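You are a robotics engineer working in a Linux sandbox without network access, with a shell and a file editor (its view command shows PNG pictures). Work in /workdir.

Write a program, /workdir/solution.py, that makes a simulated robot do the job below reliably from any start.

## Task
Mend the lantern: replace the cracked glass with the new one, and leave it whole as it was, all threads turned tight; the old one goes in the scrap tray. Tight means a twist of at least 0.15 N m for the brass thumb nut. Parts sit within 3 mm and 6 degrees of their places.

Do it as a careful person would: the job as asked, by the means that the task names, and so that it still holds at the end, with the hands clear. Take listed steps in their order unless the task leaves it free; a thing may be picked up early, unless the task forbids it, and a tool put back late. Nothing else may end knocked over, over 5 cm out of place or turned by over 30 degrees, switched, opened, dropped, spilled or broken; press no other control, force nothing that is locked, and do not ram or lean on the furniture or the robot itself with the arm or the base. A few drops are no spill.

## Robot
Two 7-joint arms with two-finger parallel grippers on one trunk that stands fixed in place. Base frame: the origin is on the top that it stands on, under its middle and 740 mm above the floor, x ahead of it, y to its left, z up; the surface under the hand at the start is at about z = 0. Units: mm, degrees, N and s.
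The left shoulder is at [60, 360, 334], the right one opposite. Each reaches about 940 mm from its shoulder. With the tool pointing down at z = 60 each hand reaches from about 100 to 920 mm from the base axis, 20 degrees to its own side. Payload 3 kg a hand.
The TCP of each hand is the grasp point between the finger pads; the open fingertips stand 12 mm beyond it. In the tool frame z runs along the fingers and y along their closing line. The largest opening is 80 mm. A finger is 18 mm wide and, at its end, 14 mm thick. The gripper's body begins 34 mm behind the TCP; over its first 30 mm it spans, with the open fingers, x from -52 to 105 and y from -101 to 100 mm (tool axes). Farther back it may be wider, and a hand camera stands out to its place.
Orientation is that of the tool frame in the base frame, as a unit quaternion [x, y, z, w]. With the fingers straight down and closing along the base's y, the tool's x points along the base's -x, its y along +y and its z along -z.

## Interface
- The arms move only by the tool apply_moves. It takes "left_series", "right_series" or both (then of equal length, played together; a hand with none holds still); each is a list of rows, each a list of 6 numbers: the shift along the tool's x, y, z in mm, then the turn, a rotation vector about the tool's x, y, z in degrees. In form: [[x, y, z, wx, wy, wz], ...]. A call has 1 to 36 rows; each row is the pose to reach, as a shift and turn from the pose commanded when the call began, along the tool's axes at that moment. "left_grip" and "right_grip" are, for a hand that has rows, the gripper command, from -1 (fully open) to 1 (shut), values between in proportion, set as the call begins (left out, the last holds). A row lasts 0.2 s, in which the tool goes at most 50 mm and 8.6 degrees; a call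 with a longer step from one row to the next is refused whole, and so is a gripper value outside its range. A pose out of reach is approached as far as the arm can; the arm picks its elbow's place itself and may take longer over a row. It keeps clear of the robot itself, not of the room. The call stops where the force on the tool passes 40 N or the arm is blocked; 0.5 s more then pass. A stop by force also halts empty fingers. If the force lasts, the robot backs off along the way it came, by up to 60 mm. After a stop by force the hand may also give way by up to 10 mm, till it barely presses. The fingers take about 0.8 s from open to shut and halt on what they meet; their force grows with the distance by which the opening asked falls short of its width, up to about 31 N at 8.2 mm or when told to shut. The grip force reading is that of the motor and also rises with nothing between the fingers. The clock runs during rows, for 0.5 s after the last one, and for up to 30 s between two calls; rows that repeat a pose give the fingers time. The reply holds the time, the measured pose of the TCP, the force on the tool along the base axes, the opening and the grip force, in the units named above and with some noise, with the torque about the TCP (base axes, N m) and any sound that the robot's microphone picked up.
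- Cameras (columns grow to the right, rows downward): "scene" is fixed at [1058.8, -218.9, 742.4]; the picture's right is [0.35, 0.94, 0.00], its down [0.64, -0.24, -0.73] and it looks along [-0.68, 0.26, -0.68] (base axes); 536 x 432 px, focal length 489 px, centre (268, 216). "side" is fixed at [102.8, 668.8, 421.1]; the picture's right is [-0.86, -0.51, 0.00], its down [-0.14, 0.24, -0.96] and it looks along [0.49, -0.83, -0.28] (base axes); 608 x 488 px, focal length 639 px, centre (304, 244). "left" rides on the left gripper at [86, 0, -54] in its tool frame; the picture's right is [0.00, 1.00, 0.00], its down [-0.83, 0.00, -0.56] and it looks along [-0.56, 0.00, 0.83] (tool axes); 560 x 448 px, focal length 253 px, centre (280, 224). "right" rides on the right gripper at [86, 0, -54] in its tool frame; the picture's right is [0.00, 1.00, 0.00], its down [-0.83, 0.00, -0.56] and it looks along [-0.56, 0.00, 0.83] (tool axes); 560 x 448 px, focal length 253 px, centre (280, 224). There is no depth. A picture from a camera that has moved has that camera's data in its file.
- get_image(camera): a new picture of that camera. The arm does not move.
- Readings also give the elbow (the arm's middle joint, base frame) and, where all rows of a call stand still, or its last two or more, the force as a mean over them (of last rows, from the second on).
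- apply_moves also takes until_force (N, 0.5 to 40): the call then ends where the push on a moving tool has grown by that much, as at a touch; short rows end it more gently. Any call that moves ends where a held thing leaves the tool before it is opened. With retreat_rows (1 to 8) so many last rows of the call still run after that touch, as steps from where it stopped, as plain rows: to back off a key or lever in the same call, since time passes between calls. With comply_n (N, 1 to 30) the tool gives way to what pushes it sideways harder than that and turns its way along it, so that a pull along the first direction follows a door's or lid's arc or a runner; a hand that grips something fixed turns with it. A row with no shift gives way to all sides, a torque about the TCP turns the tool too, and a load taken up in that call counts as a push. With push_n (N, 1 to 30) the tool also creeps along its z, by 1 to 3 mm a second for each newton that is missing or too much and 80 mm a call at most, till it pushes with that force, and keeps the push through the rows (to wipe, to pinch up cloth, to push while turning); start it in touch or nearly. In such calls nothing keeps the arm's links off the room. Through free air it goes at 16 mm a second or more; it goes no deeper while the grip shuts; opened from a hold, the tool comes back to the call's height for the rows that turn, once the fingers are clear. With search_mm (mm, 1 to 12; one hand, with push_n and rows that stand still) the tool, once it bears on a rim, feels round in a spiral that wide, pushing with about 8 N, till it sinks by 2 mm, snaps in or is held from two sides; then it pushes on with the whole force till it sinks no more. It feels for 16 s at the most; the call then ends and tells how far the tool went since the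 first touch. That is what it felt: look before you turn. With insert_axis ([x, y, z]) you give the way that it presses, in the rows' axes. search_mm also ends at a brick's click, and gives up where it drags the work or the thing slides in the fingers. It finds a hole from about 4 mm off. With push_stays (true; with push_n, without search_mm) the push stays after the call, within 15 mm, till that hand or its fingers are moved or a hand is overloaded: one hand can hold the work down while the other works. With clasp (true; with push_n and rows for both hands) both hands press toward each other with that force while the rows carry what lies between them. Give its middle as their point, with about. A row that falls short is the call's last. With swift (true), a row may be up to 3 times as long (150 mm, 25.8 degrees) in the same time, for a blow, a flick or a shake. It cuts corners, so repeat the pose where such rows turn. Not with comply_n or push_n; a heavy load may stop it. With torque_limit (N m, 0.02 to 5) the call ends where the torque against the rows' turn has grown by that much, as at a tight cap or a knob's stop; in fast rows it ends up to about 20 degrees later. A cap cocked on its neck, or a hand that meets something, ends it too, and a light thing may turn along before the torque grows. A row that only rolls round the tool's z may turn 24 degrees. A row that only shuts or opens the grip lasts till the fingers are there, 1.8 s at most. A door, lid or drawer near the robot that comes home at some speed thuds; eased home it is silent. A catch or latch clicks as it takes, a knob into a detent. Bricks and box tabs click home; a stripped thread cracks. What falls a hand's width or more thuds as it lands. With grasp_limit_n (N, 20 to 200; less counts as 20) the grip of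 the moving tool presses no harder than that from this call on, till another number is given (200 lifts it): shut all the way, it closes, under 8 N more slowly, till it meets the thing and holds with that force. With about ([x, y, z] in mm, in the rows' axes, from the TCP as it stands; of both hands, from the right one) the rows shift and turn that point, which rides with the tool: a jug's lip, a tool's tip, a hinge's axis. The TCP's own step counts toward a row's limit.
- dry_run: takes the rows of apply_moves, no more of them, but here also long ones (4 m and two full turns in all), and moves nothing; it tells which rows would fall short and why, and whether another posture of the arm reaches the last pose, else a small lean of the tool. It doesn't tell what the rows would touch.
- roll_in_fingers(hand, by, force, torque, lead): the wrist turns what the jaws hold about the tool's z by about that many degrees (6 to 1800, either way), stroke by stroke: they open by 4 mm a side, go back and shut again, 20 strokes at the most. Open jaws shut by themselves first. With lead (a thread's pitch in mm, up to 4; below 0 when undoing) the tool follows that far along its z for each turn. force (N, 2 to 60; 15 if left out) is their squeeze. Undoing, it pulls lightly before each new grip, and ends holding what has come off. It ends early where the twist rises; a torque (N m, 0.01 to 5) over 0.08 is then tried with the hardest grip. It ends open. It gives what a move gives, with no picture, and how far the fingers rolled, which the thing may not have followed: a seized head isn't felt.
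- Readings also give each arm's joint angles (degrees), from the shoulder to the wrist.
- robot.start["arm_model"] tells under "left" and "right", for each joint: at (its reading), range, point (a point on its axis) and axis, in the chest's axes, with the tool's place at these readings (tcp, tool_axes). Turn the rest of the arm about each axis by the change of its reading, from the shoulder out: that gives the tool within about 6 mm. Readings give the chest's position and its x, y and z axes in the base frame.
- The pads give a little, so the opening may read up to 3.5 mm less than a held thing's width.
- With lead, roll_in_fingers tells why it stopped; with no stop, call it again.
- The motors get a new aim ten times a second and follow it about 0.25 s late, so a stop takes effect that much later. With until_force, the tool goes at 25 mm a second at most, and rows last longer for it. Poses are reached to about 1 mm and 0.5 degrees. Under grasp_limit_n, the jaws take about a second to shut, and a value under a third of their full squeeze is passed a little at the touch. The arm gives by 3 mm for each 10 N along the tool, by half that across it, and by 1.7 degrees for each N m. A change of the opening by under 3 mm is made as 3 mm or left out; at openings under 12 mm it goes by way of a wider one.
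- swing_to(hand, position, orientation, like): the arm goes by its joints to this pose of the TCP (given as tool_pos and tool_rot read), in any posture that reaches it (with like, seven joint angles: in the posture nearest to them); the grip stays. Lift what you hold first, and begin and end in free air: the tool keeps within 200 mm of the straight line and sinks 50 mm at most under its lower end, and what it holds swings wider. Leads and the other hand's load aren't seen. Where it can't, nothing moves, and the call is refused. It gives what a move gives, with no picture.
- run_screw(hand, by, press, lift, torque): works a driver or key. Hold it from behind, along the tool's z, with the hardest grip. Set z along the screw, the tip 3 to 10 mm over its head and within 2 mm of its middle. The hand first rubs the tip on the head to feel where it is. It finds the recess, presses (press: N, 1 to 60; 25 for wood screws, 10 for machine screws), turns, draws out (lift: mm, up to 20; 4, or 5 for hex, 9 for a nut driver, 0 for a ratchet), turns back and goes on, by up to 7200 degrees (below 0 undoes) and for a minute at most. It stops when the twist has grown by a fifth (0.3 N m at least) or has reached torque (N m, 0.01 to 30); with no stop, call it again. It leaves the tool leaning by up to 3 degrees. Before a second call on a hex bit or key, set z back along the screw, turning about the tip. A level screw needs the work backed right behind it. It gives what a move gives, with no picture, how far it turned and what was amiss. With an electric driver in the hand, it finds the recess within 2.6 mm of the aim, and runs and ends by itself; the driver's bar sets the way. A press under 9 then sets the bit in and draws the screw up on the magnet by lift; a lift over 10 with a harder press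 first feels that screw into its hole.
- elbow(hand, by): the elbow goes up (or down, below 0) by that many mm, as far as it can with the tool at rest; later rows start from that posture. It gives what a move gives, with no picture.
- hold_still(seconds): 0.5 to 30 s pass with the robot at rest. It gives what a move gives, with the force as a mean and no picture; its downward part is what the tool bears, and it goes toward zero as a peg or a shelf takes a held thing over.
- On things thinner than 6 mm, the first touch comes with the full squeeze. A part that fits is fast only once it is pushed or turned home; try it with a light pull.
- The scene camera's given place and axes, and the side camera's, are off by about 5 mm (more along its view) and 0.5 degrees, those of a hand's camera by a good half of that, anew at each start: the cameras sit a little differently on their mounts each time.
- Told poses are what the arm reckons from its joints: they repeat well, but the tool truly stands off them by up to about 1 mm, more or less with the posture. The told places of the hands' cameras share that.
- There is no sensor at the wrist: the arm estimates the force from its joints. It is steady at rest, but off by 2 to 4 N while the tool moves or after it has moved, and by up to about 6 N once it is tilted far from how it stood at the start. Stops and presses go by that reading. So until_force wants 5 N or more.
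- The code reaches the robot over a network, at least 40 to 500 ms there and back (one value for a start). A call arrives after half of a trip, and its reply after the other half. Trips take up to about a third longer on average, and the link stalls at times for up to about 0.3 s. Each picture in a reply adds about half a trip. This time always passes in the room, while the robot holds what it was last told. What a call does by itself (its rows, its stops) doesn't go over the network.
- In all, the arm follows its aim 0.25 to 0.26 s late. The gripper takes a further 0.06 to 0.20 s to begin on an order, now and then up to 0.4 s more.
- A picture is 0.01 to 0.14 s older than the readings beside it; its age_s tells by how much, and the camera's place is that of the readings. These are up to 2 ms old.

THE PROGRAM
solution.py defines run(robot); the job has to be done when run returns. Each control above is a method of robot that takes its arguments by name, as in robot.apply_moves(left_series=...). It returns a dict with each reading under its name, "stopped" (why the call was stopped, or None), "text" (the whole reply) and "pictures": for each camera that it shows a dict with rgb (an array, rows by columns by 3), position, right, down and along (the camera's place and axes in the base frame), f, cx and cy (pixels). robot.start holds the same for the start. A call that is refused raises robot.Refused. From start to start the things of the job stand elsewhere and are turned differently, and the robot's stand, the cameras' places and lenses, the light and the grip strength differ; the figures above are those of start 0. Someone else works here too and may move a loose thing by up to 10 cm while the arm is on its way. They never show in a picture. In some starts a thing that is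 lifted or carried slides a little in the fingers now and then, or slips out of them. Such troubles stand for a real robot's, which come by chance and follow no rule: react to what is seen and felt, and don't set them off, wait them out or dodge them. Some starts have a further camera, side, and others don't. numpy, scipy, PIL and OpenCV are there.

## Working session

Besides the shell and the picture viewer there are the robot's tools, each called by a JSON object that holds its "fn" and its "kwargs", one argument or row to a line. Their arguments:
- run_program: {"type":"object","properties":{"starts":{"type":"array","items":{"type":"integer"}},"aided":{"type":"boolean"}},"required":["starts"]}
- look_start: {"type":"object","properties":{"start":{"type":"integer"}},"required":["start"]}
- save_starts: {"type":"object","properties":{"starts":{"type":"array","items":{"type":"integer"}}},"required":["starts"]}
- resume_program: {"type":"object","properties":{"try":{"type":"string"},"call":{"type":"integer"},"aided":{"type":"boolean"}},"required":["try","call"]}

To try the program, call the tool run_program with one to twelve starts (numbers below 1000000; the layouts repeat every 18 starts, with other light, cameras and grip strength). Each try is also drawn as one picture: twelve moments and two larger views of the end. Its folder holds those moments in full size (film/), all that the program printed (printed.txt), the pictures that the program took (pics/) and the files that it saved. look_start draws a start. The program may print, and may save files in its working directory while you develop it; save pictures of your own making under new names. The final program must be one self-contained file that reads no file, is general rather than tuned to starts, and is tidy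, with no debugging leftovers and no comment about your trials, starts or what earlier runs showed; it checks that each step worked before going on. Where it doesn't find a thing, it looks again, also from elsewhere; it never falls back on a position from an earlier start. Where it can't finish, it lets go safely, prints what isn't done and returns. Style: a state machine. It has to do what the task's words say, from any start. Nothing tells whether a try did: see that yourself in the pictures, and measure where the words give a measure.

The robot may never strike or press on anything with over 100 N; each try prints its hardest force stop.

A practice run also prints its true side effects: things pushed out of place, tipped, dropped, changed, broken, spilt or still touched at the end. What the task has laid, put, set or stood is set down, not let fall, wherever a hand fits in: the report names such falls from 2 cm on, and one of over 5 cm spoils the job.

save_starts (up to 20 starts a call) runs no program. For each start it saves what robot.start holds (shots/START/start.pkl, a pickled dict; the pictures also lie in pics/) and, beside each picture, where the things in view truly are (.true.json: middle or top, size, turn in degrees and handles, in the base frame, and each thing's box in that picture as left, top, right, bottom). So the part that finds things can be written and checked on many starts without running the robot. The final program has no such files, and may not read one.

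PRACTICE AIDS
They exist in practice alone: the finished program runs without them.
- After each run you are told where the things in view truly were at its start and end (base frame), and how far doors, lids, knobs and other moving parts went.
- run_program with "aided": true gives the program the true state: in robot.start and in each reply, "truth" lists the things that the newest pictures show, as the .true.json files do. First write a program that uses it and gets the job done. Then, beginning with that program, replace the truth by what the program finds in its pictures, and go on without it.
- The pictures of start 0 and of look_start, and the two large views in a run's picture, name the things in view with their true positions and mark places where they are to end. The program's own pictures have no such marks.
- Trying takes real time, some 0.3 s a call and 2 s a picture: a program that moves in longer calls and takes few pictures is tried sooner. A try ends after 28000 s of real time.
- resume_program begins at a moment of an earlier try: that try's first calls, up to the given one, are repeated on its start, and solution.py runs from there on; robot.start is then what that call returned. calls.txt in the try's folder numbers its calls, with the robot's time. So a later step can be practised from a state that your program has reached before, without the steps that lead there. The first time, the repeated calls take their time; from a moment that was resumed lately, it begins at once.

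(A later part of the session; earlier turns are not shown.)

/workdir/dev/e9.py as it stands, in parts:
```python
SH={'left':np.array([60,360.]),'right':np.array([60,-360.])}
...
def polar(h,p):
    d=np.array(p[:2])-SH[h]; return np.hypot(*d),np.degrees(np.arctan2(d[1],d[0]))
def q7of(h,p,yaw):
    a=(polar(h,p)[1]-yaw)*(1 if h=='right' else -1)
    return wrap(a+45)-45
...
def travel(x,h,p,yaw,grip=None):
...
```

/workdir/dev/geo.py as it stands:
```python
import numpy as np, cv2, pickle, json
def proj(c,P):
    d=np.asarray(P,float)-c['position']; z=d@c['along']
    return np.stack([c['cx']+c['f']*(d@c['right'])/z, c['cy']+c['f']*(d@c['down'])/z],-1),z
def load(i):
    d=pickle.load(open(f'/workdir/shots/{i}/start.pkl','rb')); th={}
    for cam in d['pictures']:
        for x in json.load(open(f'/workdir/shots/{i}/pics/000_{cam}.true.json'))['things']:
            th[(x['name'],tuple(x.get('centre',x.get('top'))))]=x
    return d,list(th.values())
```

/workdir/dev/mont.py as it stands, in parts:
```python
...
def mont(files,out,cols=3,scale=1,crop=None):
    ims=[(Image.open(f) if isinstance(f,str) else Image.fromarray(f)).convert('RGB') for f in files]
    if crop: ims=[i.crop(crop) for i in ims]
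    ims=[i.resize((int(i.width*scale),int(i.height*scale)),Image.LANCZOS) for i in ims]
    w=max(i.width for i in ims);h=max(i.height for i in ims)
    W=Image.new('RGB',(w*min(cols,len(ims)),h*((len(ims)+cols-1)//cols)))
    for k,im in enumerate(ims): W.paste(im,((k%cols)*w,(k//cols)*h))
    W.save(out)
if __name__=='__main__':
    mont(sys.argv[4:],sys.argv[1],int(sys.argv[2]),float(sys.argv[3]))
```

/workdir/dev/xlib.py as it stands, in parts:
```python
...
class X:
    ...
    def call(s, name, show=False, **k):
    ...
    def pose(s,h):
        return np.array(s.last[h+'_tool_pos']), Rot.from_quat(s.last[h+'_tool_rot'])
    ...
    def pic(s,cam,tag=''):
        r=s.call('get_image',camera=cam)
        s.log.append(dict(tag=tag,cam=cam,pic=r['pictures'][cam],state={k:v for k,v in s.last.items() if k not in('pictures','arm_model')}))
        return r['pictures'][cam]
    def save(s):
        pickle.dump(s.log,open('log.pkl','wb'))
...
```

View /workdir/v/a.png

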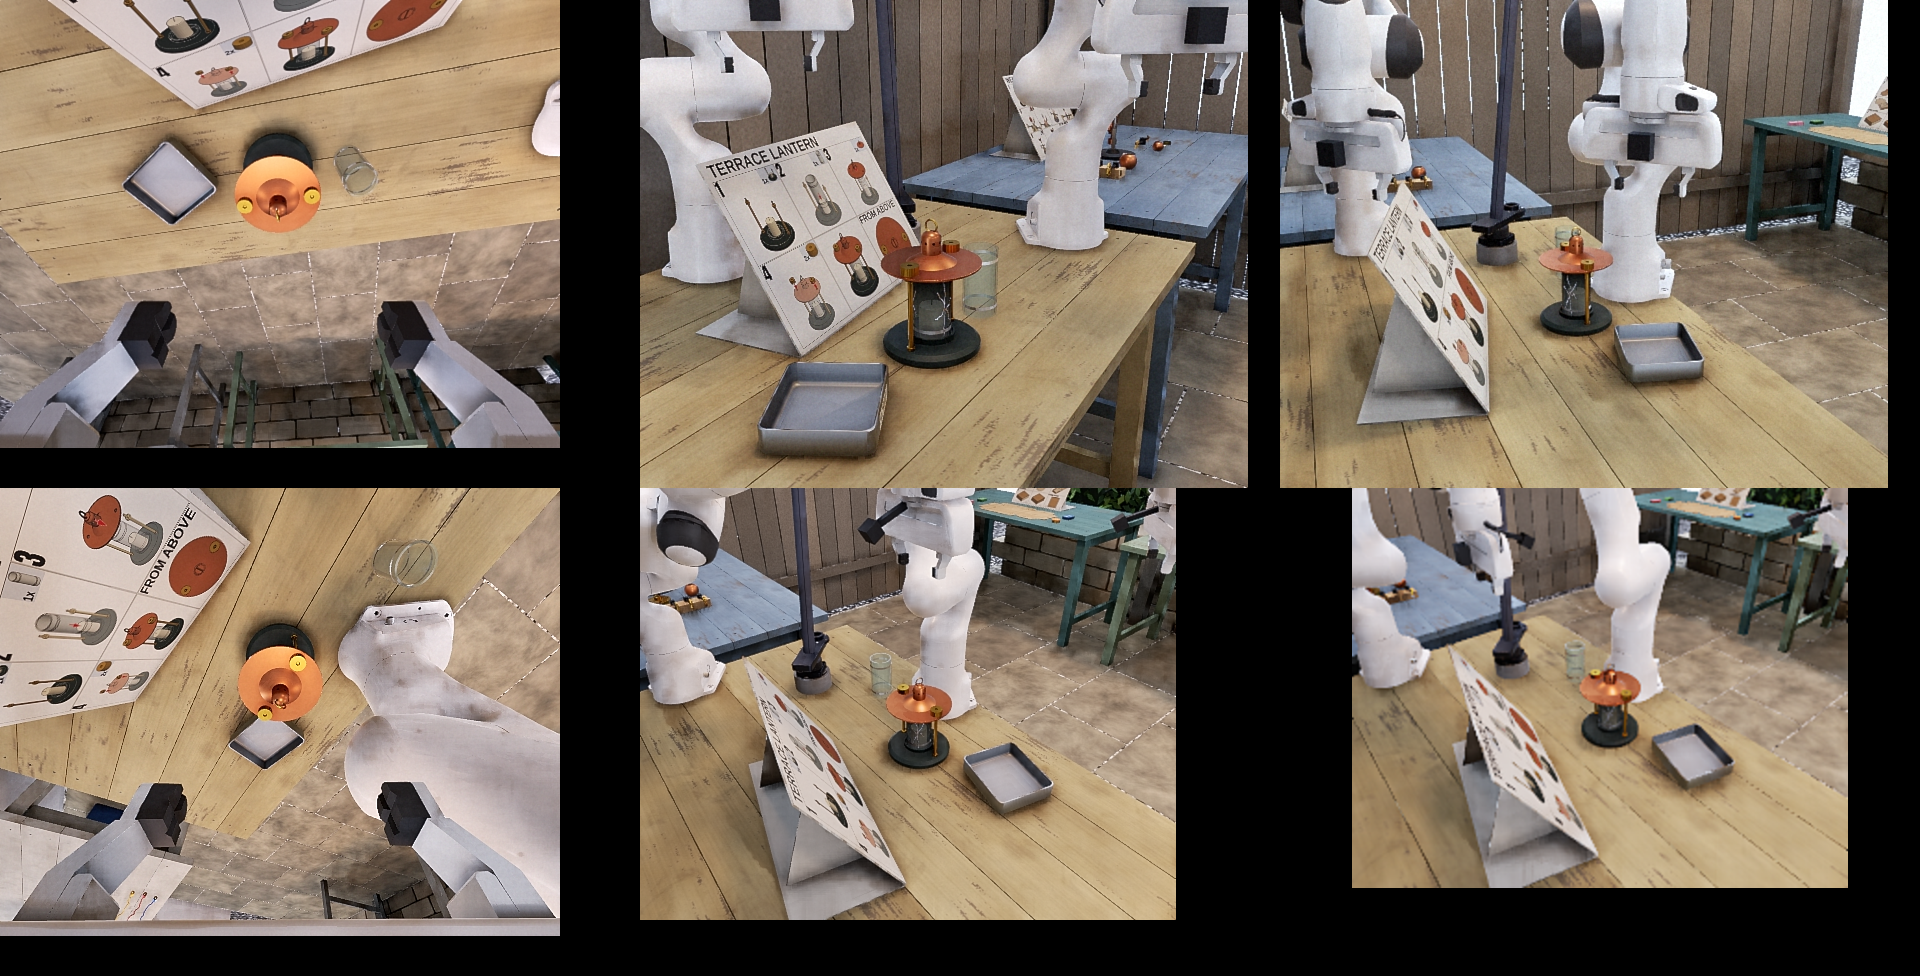

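```bash
cd /workdir/dev
sed -n '1,/^def run/p' e9.py | sed '$d' > e9lib.py; cat > e10.py <<'EOF'
def run(robot):
    x=X(robot)
    dirv=lambda a:np.array([np.cos(np.radians(a)),np.sin(np.radians(a)),0])
    def dry(h,pts,yaw):
        pc,Rc=x.cmd.get(h) or x.pose(h); m=Rc.as_matrix(); y0=np.degrees(np.arctan2(-m[1,0],-m[0,0]))
        sg=1 if h=='right' else -1
        dy=(polar(h,pts[0])[1]-polar(h,pc)[1])-sg*(q7of(h,pts[0],yaw)-q7of(h,pc,y0))
        rows=[[0,0,0,0,0,-dy/2],[0,0,0,0,0,-dy]]+[[float(v) for v in np.r_[Rc.inv().apply(np.array(p)-pc),0,0,-dy]] for p in pts]
        r=x.call('dry_run',**{h+'_series':[[float(v) for v in r] for r in rows]})
        return r['text']
    import re
    def code(t):
        if 'short' not in t: return '.'
        m=re.search(r'short by ([\d.]+) mm and ([\d.]+)',t)
        return ('O' if 'other arm' in t else 'S' if 'stretch' in t else 'T' if 'trunk' in t else 'J' if 'joint' in t else '?')
    T={'nutA':[209,279,146],'nutB':[286,357,146],'ctr115':[247,318,115],'ctr230':[247,318,230],'glass':[23,198,100],'glass200':[23,198,200]}
    for yaw in (0,90,180,-90):
        for k in ('nutB','ctr115','glass'):
            p=T[k]; print('left',k,yaw,dry('left',[[p[0],p[1],300],p],yaw)[20:260])
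    seen=set()
    for az,r,z in ((25,430,520),(60,430,450),(130,480,400),(-20,500,700)):
        travel(x,'left',np.r_[SH['left']+r*dirv(az)[:2],z],az)
        if az==25: travel(x,'right',np.array([250,120,300.]),70)
        print('left parked',az,x.last['left_joint angles'],x.last['left_tool_pos'],'   yaw -180..165')
        for k,p in T.items():
            s=''
            for yaw in range(-180,180,15):
                t=dry('right',[[(p[0]+250)/2,p[1]-30,max(p[2],230)],[p[0],p[1],max(p[2],200)],p],yaw); s+=code(t)
                if code(t) not in seen: seen.add(code(t)); print(t[:300])
            print(f'{k:9s}',s)
    x.pic('scene'); x.pic('side')
EOF
cat xlib.py e9lib.py e10.py > ../solution.py
```

```text
(no output)
```

{"fn": "run_program", "kwargs": {
  "starts": [7],
  "aided": true
}}

```text
start 7: the program ran to its end; ended at 52 s after 598 calls; force stops 0; side effects: none; picture: runs/011_start7/film.png
truly, at the start (base frame, mm): glass middle [23.0, 198.0, 55.0], turned -44.0 degrees; lantern roof middle [247.0, 318.0, 161.0], turned -135.0 degrees; brass thumb nut middle [286.0, 357.0, 137.0], turned -135.0 degrees; brass thumb nut middle [209.0, 279.0, 137.0], turned -135.0 degrees; cracked glass middle [247.0, 318.0, 73.0], turned -135.0 degrees; lantern scrap top [337.0, 510.0, 4.0], turned -150.0 degrees; leaflet middle [470.0, 137.0, 133.0], turned -149.0 degrees; scrap tray middle [337.0, 510.0, 18.0], turned -150.0 degrees; lantern foot middle [247.0, 318.0, 71.0], turned -135.0 degrees
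truly, at the end (base frame, mm): glass middle [23.0, 198.0, 55.0], turned -44.0 degrees; lantern roof middle [247.0, 318.0, 161.0], turned -135.0 degrees; brass thumb nut middle [286.0, 357.0, 137.0], turned -135.0 degrees; brass thumb nut middle [209.0, 279.0, 137.0], turned -135.0 degrees; cracked glass middle [247.0, 318.0, 73.0], turned -135.0 degrees; lantern scrap top [337.0, 510.0, 4.0], turned -150.0 degrees; leaflet middle [470.0, 137.0, 133.0], turned -149.0 degrees; lantern foot middle [247.0, 318.0, 71.0], turned -135.0 degrees
es about the base axes)
left nutB -90  short: row 4 (row 4: the arm would meet the robot's body; short by 113.0 mm and 0.0 degrees; another posture of the arm reaches the last pose)
left ctr115 -90  short: row 4 (row 4: the arm would meet the robot's body; short by 184.0 mm and 0.0 degrees; no clear posture reaches the last pose from here; it does with the tool turned by [11.0, 11.0, 0.0] degrees about the base axes)
left glass -90  short: row 3, 4 (row 3: the arm would meet the robot's body; short by 262.0 mm and 0.0 degrees; no clear posture reaches the last pose from here; it does with the tool turned by [15.0, 0.0, 0.0] degrees about the base axes)
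left parked 25 [-26.0, -22.4, 0.8, 114.3, 0.3, 88.2, -0.2] [449.8, 541.6, 519.9]    yaw -180..165
right hand would fall short: row 5 (row 5: the arm would meet the other arm; short by 45.0 mm and 0.0 degrees; another posture of the arm reaches the last pose)
right hand would fall short: row 3, 4, 5 (row 3: joint 1 at its end (1 is at the shoulder); short by 124.0 mm and 0.0 degrees; another posture of the arm reaches the last pose)
nutA      OOOOOOOJOOOOOOOOOOOOOOOO
nutB      OOOOOOOJOOOOOOOOOOOOOOOO
ctr115    OOOOOOOJOOOOOOOOOOOOOOOO
every row is in reach
ctr230    ....OOOJOOOOOO..OOOOO...
glass     OOOOOOOJJJOOOOOOOOOOOOOO
glass200  OOOOOOOJJJOOOOOOOOOOOOOO
left parked 60 [-41.5, -24.5, -15.4, 125.4, -6.4, 78.6, 5.8] [274.8, 732.1, 450.1]    yaw -180..165
nutA      OOOOOOOJOOOOOOOOOOOOOOOO
nutB      OOOOOOOJOOOOOOOOOOOOOOOO
ctr115    OOOOOOOJOOOOOOOOOOOOOOOO
ctr230    ..OOOOOJOOOOOOOOOOOOOO..
glass     OOOOOOOOJJOOOOOOOOOOOOOO
glass200  OOOOOOOOJJOOOOOOOOOOOOOO
left parked 130 [-75.6, -22.2, -47.9, 123.6, -17.3, 72.5, 14.1] [-248.3, 727.5, 399.8]    yaw -180..165
nutA      OOOOOOOJOOOOOOOOOOOOOOOO
nutB      OOOOOOOJOOOOOOOOOOOOOOOO
ctr115    OOOOOOOJOOOOOOOOOOOOOOOO
ctr230    OOOOOOOJOOOOOOOOOOOOOOOO
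right hand would fall short: row 5 (row 5: the arm would meet the robot's body; short by 4.0 mm and 0.0 degrees; no clear posture reaches the last pose from here; it does with the tool turned by [15.0, 0.0, 0.0] degrees about the base axes)
glass     OO.?OOOJJ?OOOO.......OOO
glass200  OO.....JJ?OOOO.......OOO
left parked -20 [3.5, 9.5, 21.1, 48.9, -4.1, 122.2, 2.3] [529.9, 188.8, 700.6]    yaw -180..165
nutA      ...OOOOJOOO.....OOOO....
nutB      .......JOO..............
ctr115    .....??JOOO......?......
ctr230    .......JOO..............
glass     OOOOOOOJJJOOOOOOOOOOOOOO
glass200  OOOOOOOJJJOOOOOOOOOOOOOO
```

```bash
cd /workdir; head -9 runs/011_start7/printed.txt | cut -c1-250
```

```text
left nutB 0  short: row 4 (row 4: the arm would meet the robot's body; short by 113.0 mm and 0.0 degrees; another posture of the arm reaches the last pose)
left ctr115 0  short: row 4 (row 4: the arm would meet the robot's body; short by 184.0 mm and 0.0 degrees; another posture of the arm reaches the last pose)
left glass 0  short: row 3, 4 (row 3: the arm would meet the robot's body; short by 258.0 mm and 0.0 degrees; no clear posture reaches the last pose from here; it does with the tool turned by [15.0, 0.0, 0.0] degrees about the base axes)
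left nutB 90  short: row 4 (row 4: the arm would meet the robot's body; short by 113.0 mm and 0.0 degrees; another posture of the arm reaches the last pose)
left ctr115 90  short: row 4 (row 4: the arm would meet the robot's body; short by 184.0 mm and 0.0 degrees; no clear posture reaches the last pose from here; it does with the tool turned by [-11.0, 11.0, 0.0] degrees about the base axes)
left glass 90  short: row 2, 3, 4 (row 2: joint 2, 7 at its end (1 is at the shoulder); short by 1.0 mm and 26.0 degrees; no clear posture reaches the last pose from here; it does with the tool turned by [0.0, -15.0, 0.0] degrees about the base axes)
left nutB 180  short: row 4 (row 4: joint 2, 4 at its end (1 is at the shoulder); short by 88.0 mm and 0.0 degrees; another posture of the arm reaches the last pose)
left ctr115 180  short: row 4 (row 4: joint 2, 4 at its end (1 is at the shoulder); short by 167.0 mm and 0.0 degrees; another posture of the arm reaches the last pose)
left glass 180  short: row 3, 4 (row 3: joint 2, 4 at its end (1 is at the shoulder); short by 235.0 mm and 0.0 degrees; no clear posture reaches the last pose from here; it does with the tool turned by [15.0, 0.0, 0.0] degrees about the base axes)
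```

```bash
cd /workdir
cat >> dev/geo.py <<'EOF'
import glob
def dataset(pat='/workdir/runs/010_start*'):
    out=[]
    for d in sorted(glob.glob(pat)):
        n=int(d.split('start')[-1]); L=pickle.load(open(d+'/log.pkl','rb'))
        _,th=load(n%18); T={}
        for t in th+[t for l in L for t in l['state']['truth']]:
            if 'centre' in t and 'nut' not in t['name']: T[t['name']]=t
        pics={}
        for cam in('scene','side','left','right'):
            try:
                from PIL import Image
                c={k:(np.array(v) if isinstance(v,list) else v) for k,v in json.load(open(f'{d}/pics/000_{cam}.json')).items()}
                c['rgb']=np.array(Image.open(f'{d}/pics/000_{cam}.png').convert('RGB')); pics[cam]=c
            except FileNotFoundError: pass
        out.append(dict(n=n,L=L,T=T,start=pics))
    return out
EOF
python3 - <<'EOF'
import sys; sys.path.insert(0,'dev')
from geo import *; from mont import *
D=dataset()
mont([d['L'][0]['pic']['rgb'] for d in D],'v/a.png',4,0.8)
print([(d['n'],list(d['start'])) for d in D if 'side' not in d['start']])
EOF
```

```text
[]
```

View /workdir/v/a.png

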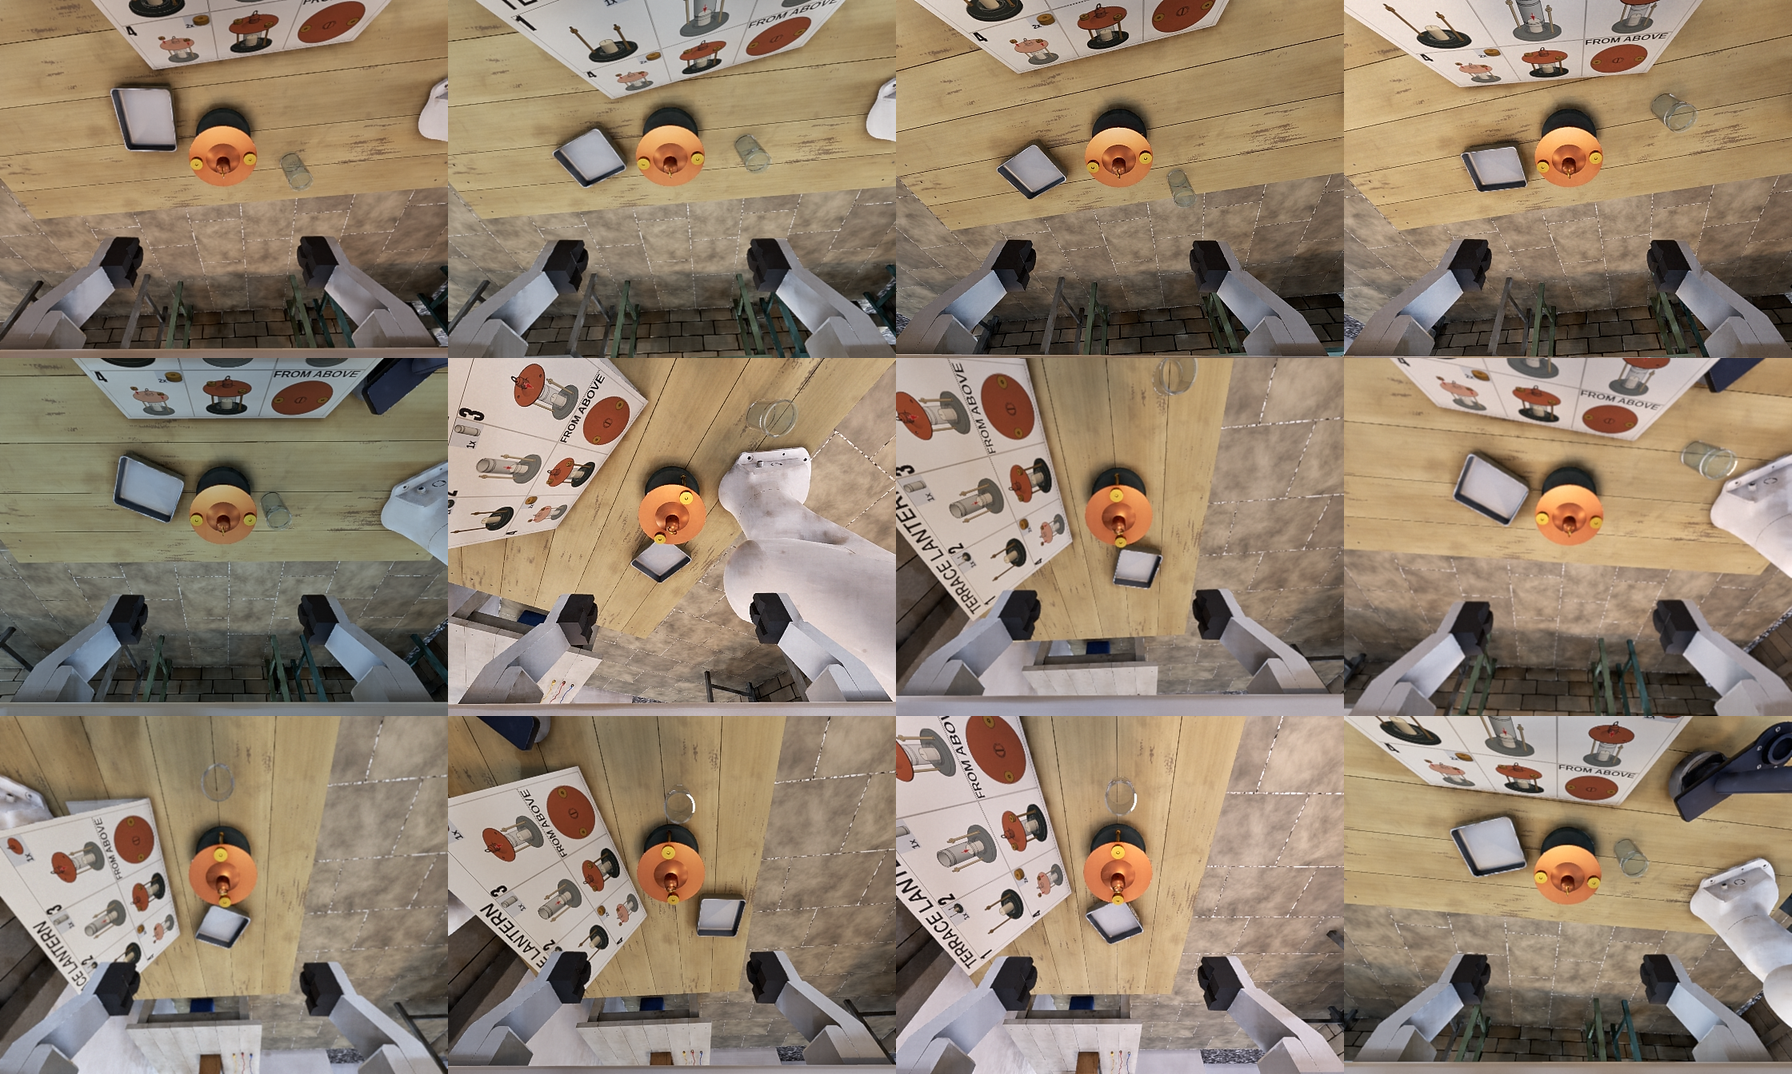

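```bash
cd /workdir; python3 - <<'EOF'
import sys; sys.path.insert(0,'dev')
from geo import *; from mont import *
D=dataset()
rng=np.random.default_rng(0)
def chroma(rgb):
    l=np.log(cv2.GaussianBlur(rgb.astype('f4'),(0,0),.7)+8)
    return np.dstack([l[...,0]-l[...,1],l[...,1]-l[...,2],l.mean(-1)])
def samp(c,ch,P):
    q,z=proj(c,P); h,w=ch.shape[:2]; ok=(z>0)&(q[:,0]>0)&(q[:,0]<w-1)&(q[:,1]>0)&(q[:,1]<(295 if w==560 else h-1))
    return ch[q[ok,1].astype(int),q[ok,0].astype(int)]
def disc(C,r0,r1,z,n=60):
    a=rng.uniform(0,6.28,n); r=rng.uniform(r0,r1,n); return np.c_[C[0]+r*np.cos(a),C[1]+r*np.sin(a),np.full(n,z)]
cols=dict(wood=(0,160,0),floor=(0,0,0),roof=(255,0,0),nut=(230,200,0),foot=(0,0,255),tray=(0,200,255),paper=(255,0,255))
im=np.full((700,1500,3),255,'u1'); refs=[]
for d in D:
    T=d['T']; C=np.array(T['lantern roof']['centre'],float); a=np.radians(T['lantern roof']['yaw']); u=np.array([np.cos(a),np.sin(a),0]); v=np.array([np.sin(a),-np.cos(a),0]); C[2]=0
    rr=[]
    for l in d['L']:
        c=l['pic']; ch=chroma(c['rgb'])
        S={}
        S['wood']=samp(c,ch,C+rng.uniform(-60,60,(200,1))*u+rng.uniform(130,220,(200,1))*v) if d['n']!=25 else samp(c,ch,disc(C-100*v+100*u,0,20,0))
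        if len(S['wood'])<20: continue
        ref=np.median(S['wood'],0); rr.append((l['cam'][0],*np.round(ref,2)))
        if d['n']!=25: S['floor']=samp(c,ch,C+rng.uniform(-200,200,(100,1))*u+rng.uniform(270,400,(100,1))*v)
        if l['tag'] in('survey','lantern'):
            S['roof']=samp(c,ch,disc(C+52*v,0,14,131)); S['roof']=np.r_[S['roof'],samp(c,ch,disc(C-52*v,0,14,131))]
            if l['tag']=='lantern': S['nut']=np.r_[samp(c,ch,disc(C+55*u,6,8,143,20)),samp(c,ch,disc(C-55*u,6,8,143,20))]
        if l['tag']=='tray': S['tray']=samp(c,ch,disc(T['scrap tray']['centre'],0,40,4))
        if 'leaflet' in T and l['tag']=='survey':
            t=T['leaflet']; b=np.radians(t['yaw']); e=np.array([np.cos(b),np.sin(b),0]); f=np.array([np.sin(b),-np.cos(b),0])
            S['paper']=samp(c,ch,np.r_[t['centre'][:2],10]+88*f+rng.uniform(-190,190,(30,1))*e)
        for k,s in S.items():
            for p in s-ref:
                cv2.circle(im,(int(250+p[0]*500),int(400-p[1]*330)),1,cols[k],-1); cv2.circle(im,(int(1150+p[2]*250),int(400-p[1]*330)),1,cols[k],-1)
    print(d['n'],' '.join(f'{r[0]}({r[1]:.2f},{r[2]:.2f},{r[3]:.1f})' for r in rr[:7]))
for x in np.arange(-.4,1.01,.1): cv2.line(im,(int(250+x*500),0),(int(250+x*500),700),(200,200,200)); cv2.putText(im,f'{x:.1f}',(int(250+x*500),690),0,.4,(0,0,0))
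for x in np.arange(-1.5,1.01,.5): cv2.putText(im,f'{x:.1f}',(int(1150+x*250),690),0,.4,(0,0,0))
for y in np.arange(-.8,1.2,.2): cv2.line(im,(0,int(400-y*330)),(1500,int(400-y*330)),(200,200,200)); cv2.putText(im,f'{y:.1f}',(0,int(400-y*330)),0,.4,(0,0,0))
Image.fromarray(im).save('v/a.png')
EOF
```

```text
19 r(0.16,0.31,5.0) r(0.17,0.32,5.0) r(0.17,0.32,5.0) s(0.02,-0.03,5.4) r(0.18,0.32,5.0) r(0.49,0.45,4.9) r(0.17,0.32,5.0)
20 r(0.10,0.27,5.1) r(0.11,0.28,5.1) r(0.11,0.28,5.1) s(0.12,0.29,5.2) r(0.11,0.29,5.0) r(0.42,0.43,4.9) r(0.11,0.29,5.1)
21 r(0.14,0.31,5.0) r(0.15,0.32,5.0) r(0.15,0.32,5.0) s(0.11,0.30,5.1) r(0.16,0.33,4.9) r(0.48,0.46,4.8) r(0.15,0.32,5.0)
22 r(0.15,0.31,5.1) r(0.16,0.32,5.0) r(0.16,0.32,5.1) s(0.11,0.27,5.1) r(0.16,0.32,5.0) r(0.49,0.45,4.8) r(0.16,0.32,5.1)
23 r(0.00,0.23,4.9) r(0.02,0.24,5.0) r(0.02,0.24,4.9) s(0.12,0.28,5.1) r(0.03,0.25,4.9) r(0.35,0.36,4.8) r(0.02,0.24,5.0)
25 r(0.17,0.31,5.1) r(0.18,0.31,5.0) r(0.19,0.32,5.0) s(0.14,0.28,5.1) r(0.16,0.28,4.9) r(0.16,0.28,4.9) r(0.16,0.28,4.9)
27 l(0.16,0.30,5.1) l(0.16,0.29,5.1) l(0.16,0.30,5.1) s(0.14,0.33,5.2) l(0.16,0.31,5.0) l(0.16,0.30,5.1) l(0.16,0.31,5.0)
29 r(0.16,0.28,5.2) r(0.16,0.29,5.2) r(0.16,0.29,5.2) s(0.12,0.27,5.1) r(0.17,0.29,5.2) r(0.46,0.42,5.1) r(0.16,0.30,5.2)
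31 l(0.11,0.27,5.1) l(0.11,0.27,5.0) l(0.12,0.28,5.1) s(0.15,0.32,5.0) l(0.12,0.28,5.0) l(0.45,0.40,5.0) l(0.12,0.28,5.0)
32 l(0.16,0.32,5.0) l(0.16,0.31,4.9) l(0.15,0.31,4.9) s(0.15,0.31,5.1) l(0.16,0.32,5.0) l(0.47,0.43,4.8) l(0.16,0.32,4.9)
34 l(0.15,0.25,5.2) l(0.15,0.25,5.2) l(0.15,0.25,5.2) s(0.10,0.24,5.1) l(0.15,0.25,5.2) l(0.16,0.26,5.2) l(0.46,0.39,4.9)
35 r(0.13,0.30,5.1) r(0.13,0.30,5.0) r(0.14,0.30,5.1) s(-0.03,-0.08,5.0) r(0.14,0.31,5.1) r(0.48,0.41,4.9) r(0.14,0.31,5.1)
```

View /workdir/v/a.png

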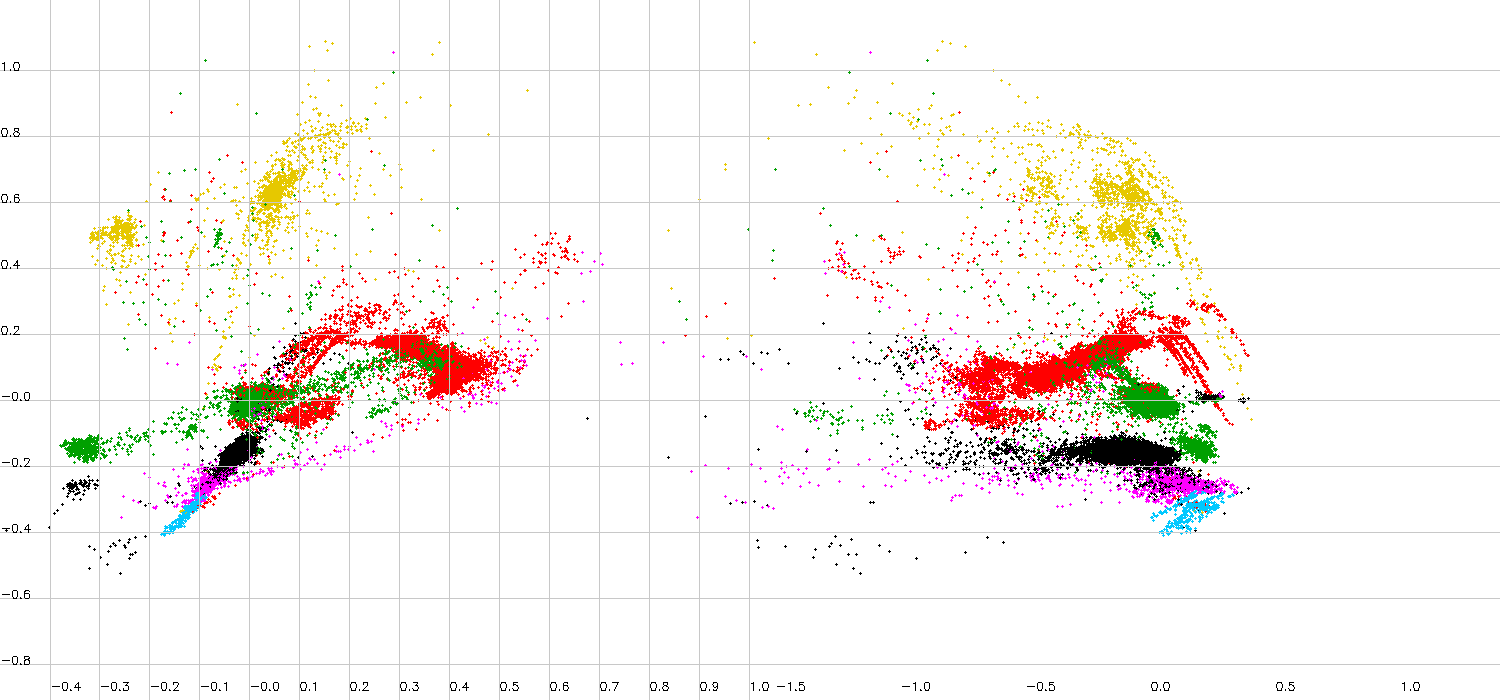

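```bash
cd /workdir/dev
cat > ba.py <<'EOF'
import sys; sys.path.insert(0,'/workdir/dev')
from geo import *; from mont import *
from scipy.spatial.transform import Rotation as Rot
from scipy.optimize import least_squares
def cam(c,k):
    A=np.array([c['right'],c['down'],c['along']]); A=Rot.from_matrix(A).as_matrix()
    return c['position']+A.T@k[:3], Rot.from_rotvec(k[3:6],degrees=True).as_matrix()@A
def pr(c,k,P):
    o,A=cam(c,k); d=(P-o)@A.T; n=d[:,:2]/d[:,2:]
    n=n*(1+k[7]*(n**2).sum(1,keepdims=True))
    return n*c['f']*(1+k[6])+[c['cx']-.5,c['cy']-.5]
FE={'brass':(0,1,-1),'copper':(1,-1,0),'dark':(-1,0,.5),'hole':(-.5,-.5,0)}
def edges(c,q,n,fe,W):
    im=c['rgb'].astype('f4')@np.array(FE[fe],'f4'); im=cv2.GaussianBlur(im,(0,0),.6)
    s=np.arange(-W-1.5,W+1.51,.5); X=q[:,None]+s[None,:,None]*n[:,None]
    p=cv2.remap(im,X[...,0].astype('f4'),X[...,1].astype('f4'),cv2.INTER_CUBIC,borderMode=cv2.BORDER_REPLICATE)
    g=p[:,:-2]-p[:,2:]; s=s[1:-1]; i=g[:,2:-2].argmax(1)+2; r=np.arange(len(g))
    a,b,cc=g[r,i-1],g[r,i],g[r,i+1]
    off=s[i]+.5*.5*(a-cc)/np.minimum(a-2*b+cc,-1e-6)
    ok=(b>8)&(b>=a)&(b>=cc)&(q[:,1]<297)&(q[:,1]>3)&(q[:,0]>3)&(q[:,0]<556)
    return off,ok,b
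def circles(x,o):
    # x: cx,cy,yaw,nutr,roofr,roofz,footr,footz,nutA xy, nutB xy
    C=np.array([x[0],x[1],0]); u=np.array([np.cos(np.radians(x[2])),np.sin(np.radians(x[2])),0])
    out=[]
    def circ(c,r,zt,zb,n,fe):
        t=np.linspace(0,2*np.pi,n,endpoint=False); d=np.c_[np.cos(t),np.sin(t),0*t]
        P=c+r*d; near=((o-P)*d).sum(1)>0; P[:,2]=np.where(near,zb,zt)
        out.append((P,np.c_[-d[:,1],d[:,0],0*t],d,fe))
    circ(C+55*u,x[3],143,143,40,'brass'); circ(C-55*u,x[3],143,143,40,'brass')
    circ(C+[x[8],x[9],0],x[4],x[5],x[5]-x[12],72,'copper'); circ(C+[x[10],x[11],0],x[6],x[7],0,72,'dark')
    return out
def run(V,x0,free,show=False):
    z=np.r_[x0,np.zeros(8)]; N=len(x0)
    for W in (10,5,2.5,2):
        M=[]
        for c in V:
            k=z[N:]; o,_=cam(c,k)
            for j,(P,T,d,fe) in enumerate(circles(z,o)):
                q=pr(c,k,P); t=pr(c,k,P+.1*T)-q; n=np.c_[t[:,1],-t[:,0]]; n/=np.linalg.norm(n,axis=1)[:,None]; n*=np.sign((n*(pr(c,k,P+.1*d)-q)).sum(1))[:,None]
                off,ok,b=edges(c,q,n,fe,W)
                if fe=='dark':
                    X=P+(o-P)*((131-P[:,2])/(o[2]-P[:,2]))[:,None]; ok&=np.hypot(X[:,0]-z[0],X[:,1]-z[1])>73
                M.append((c,o,j,q+off[:,None]*n,n,ok))
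        def res(y,split=False):
            w=z.copy(); w[free]=y
            R=[(((pr(c,w[N:],circles(w,o)[j][0])-m)*n).sum(1))[ok] for c,o,j,m,n,ok in M]
            if split: return R
            return np.concatenate(R+[w[N:N+6]/[10,10,10,1,1,1],w[8:12]/3])
        s=least_squares(res,z[free],loss='cauchy',f_scale=W/6); z[free]=s.x
    R=res(s.x,True)
    return z,[np.round(np.median(np.abs(np.concatenate(R[j::4]))),2) for j in range(4)],M
if __name__=='__main__':
  np.set_printoptions(precision=2,suppress=True,linewidth=200)
  L=pickle.load(open('/workdir/runs/002_start0/log.pkl','rb')); V=[l['pic'] for l in L if l['cam']=='left']
  x0=np.array([389,-35,135,12.3,70,131,71,10,0,0,0,0,3.])
  z,r,M=run(V,x0,list(range(21))); print(z,r)
  z,r,M=run(V,x0,list(range(19))); print(z,r)
  for d in dataset():
    if d['n']==25: continue
    V=[l['pic'] for l in d['L'] if l['tag']=='lantern']; t=d['T']['lantern roof']
    x0[:2]=t['centre'][:2]
    z,r,M=run(V,x0,[0,1,2,3,4,5,6]+list(range(13,19))); print(d['n'],z[:2]-x0[:2],z[2:7],z[13:19],*r)
EOF
time python3 ba.py
```

```text
[ 388.44  -36.12  134.86   12.69   70.84  130.81   70.32 1473.34    0.12    0.05    0.21    0.16    5.5    -1.08   -1.64   -0.66   -0.11   -0.18   -0.17    0.     -0.  ] [np.float64(0.17), np.float64(0.24), np.float64(0.2), np.float64(0.18)]
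[  388.44   -36.13   134.68    12.69    70.81   130.88    70.3  -4979.35     0.13     0.07     0.21     0.17     5.66    -0.84    -1.71    -0.44    -0.09    -0.09    -0.32     0.       0.  ] [np.float64(0.18), np.float64(0.24), np.float64(0.19), np.float64(0.23)]
19 [-0.16 -0.49] [135.57  12.68  70.92 130.73  70.77] [ 1.34  1.36  0.21 -0.14 -0.34  0.15] 0.15 0.19 0.17 0.2
20 [ 0.01 -0.68] [135.33  12.7   70.86 130.91  70.41] [ 1.59  0.27  4.06  0.25 -0.33 -0.02] 0.16 0.16 0.13 0.16
21 [0.08 0.61] [134.74  12.53  70.87 130.6   70.6 ] [ 3.74 -0.58  0.72 -0.15  0.07  0.07] 0.14 0.13 0.14 0.25
22 [0.44 0.29] [134.7   12.61  70.9  130.65  70.58] [-0.75 -0.11  1.8   0.02  0.03  0.02] 0.13 0.12 0.14 0.16
23 [-1.02 -0.64] [134.86  12.65  70.87 130.92  70.3 ] [ 0.17 -0.09 -2.25  0.13 -0.12 -0.08] 0.15 0.18 0.17 0.19
27 [-0.35 -1.03] [134.95  12.67  70.94 130.64  70.61] [ 1.83  7.87 -2.09 -0.38 -0.05 -0.09] 0.19 0.2 0.22 0.16
29 [0.86 0.26] [135.4   12.72  70.94 130.84  70.23] [-2.94 -0.53  3.73 -0.01 -0.24 -0.13] 0.21 0.2 0.25 0.18
31 [-1.08 -0.58] [134.99  12.73  70.99 130.75  70.71] [ 2.27 -2.18  4.05 -0.03  0.11  0.03] 0.16 0.22 0.28 0.25
32 [-0.45 -0.18] [134.98  12.59  70.81 130.82  70.55] [ 1.31  1.9   1.47 -0.03 -0.17  0.04] 0.12 0.19 0.18 0.13
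34 [-1.56 -1.48] [134.83  12.64  70.96 130.81  70.84] [ 1.38  0.07  5.22  0.09 -0.06 -0.1 ] 0.14 0.14 0.18 0.12
35 [0.48 0.59] [134.79  12.72  70.97 131.06  70.04] [ 1.5  -1.07 -2.39 -0.02  0.05 -0.18] 0.19 0.2 0.23 0.24
real	0m29.399s
user	0m34.629s
sys	0m0.243s
```

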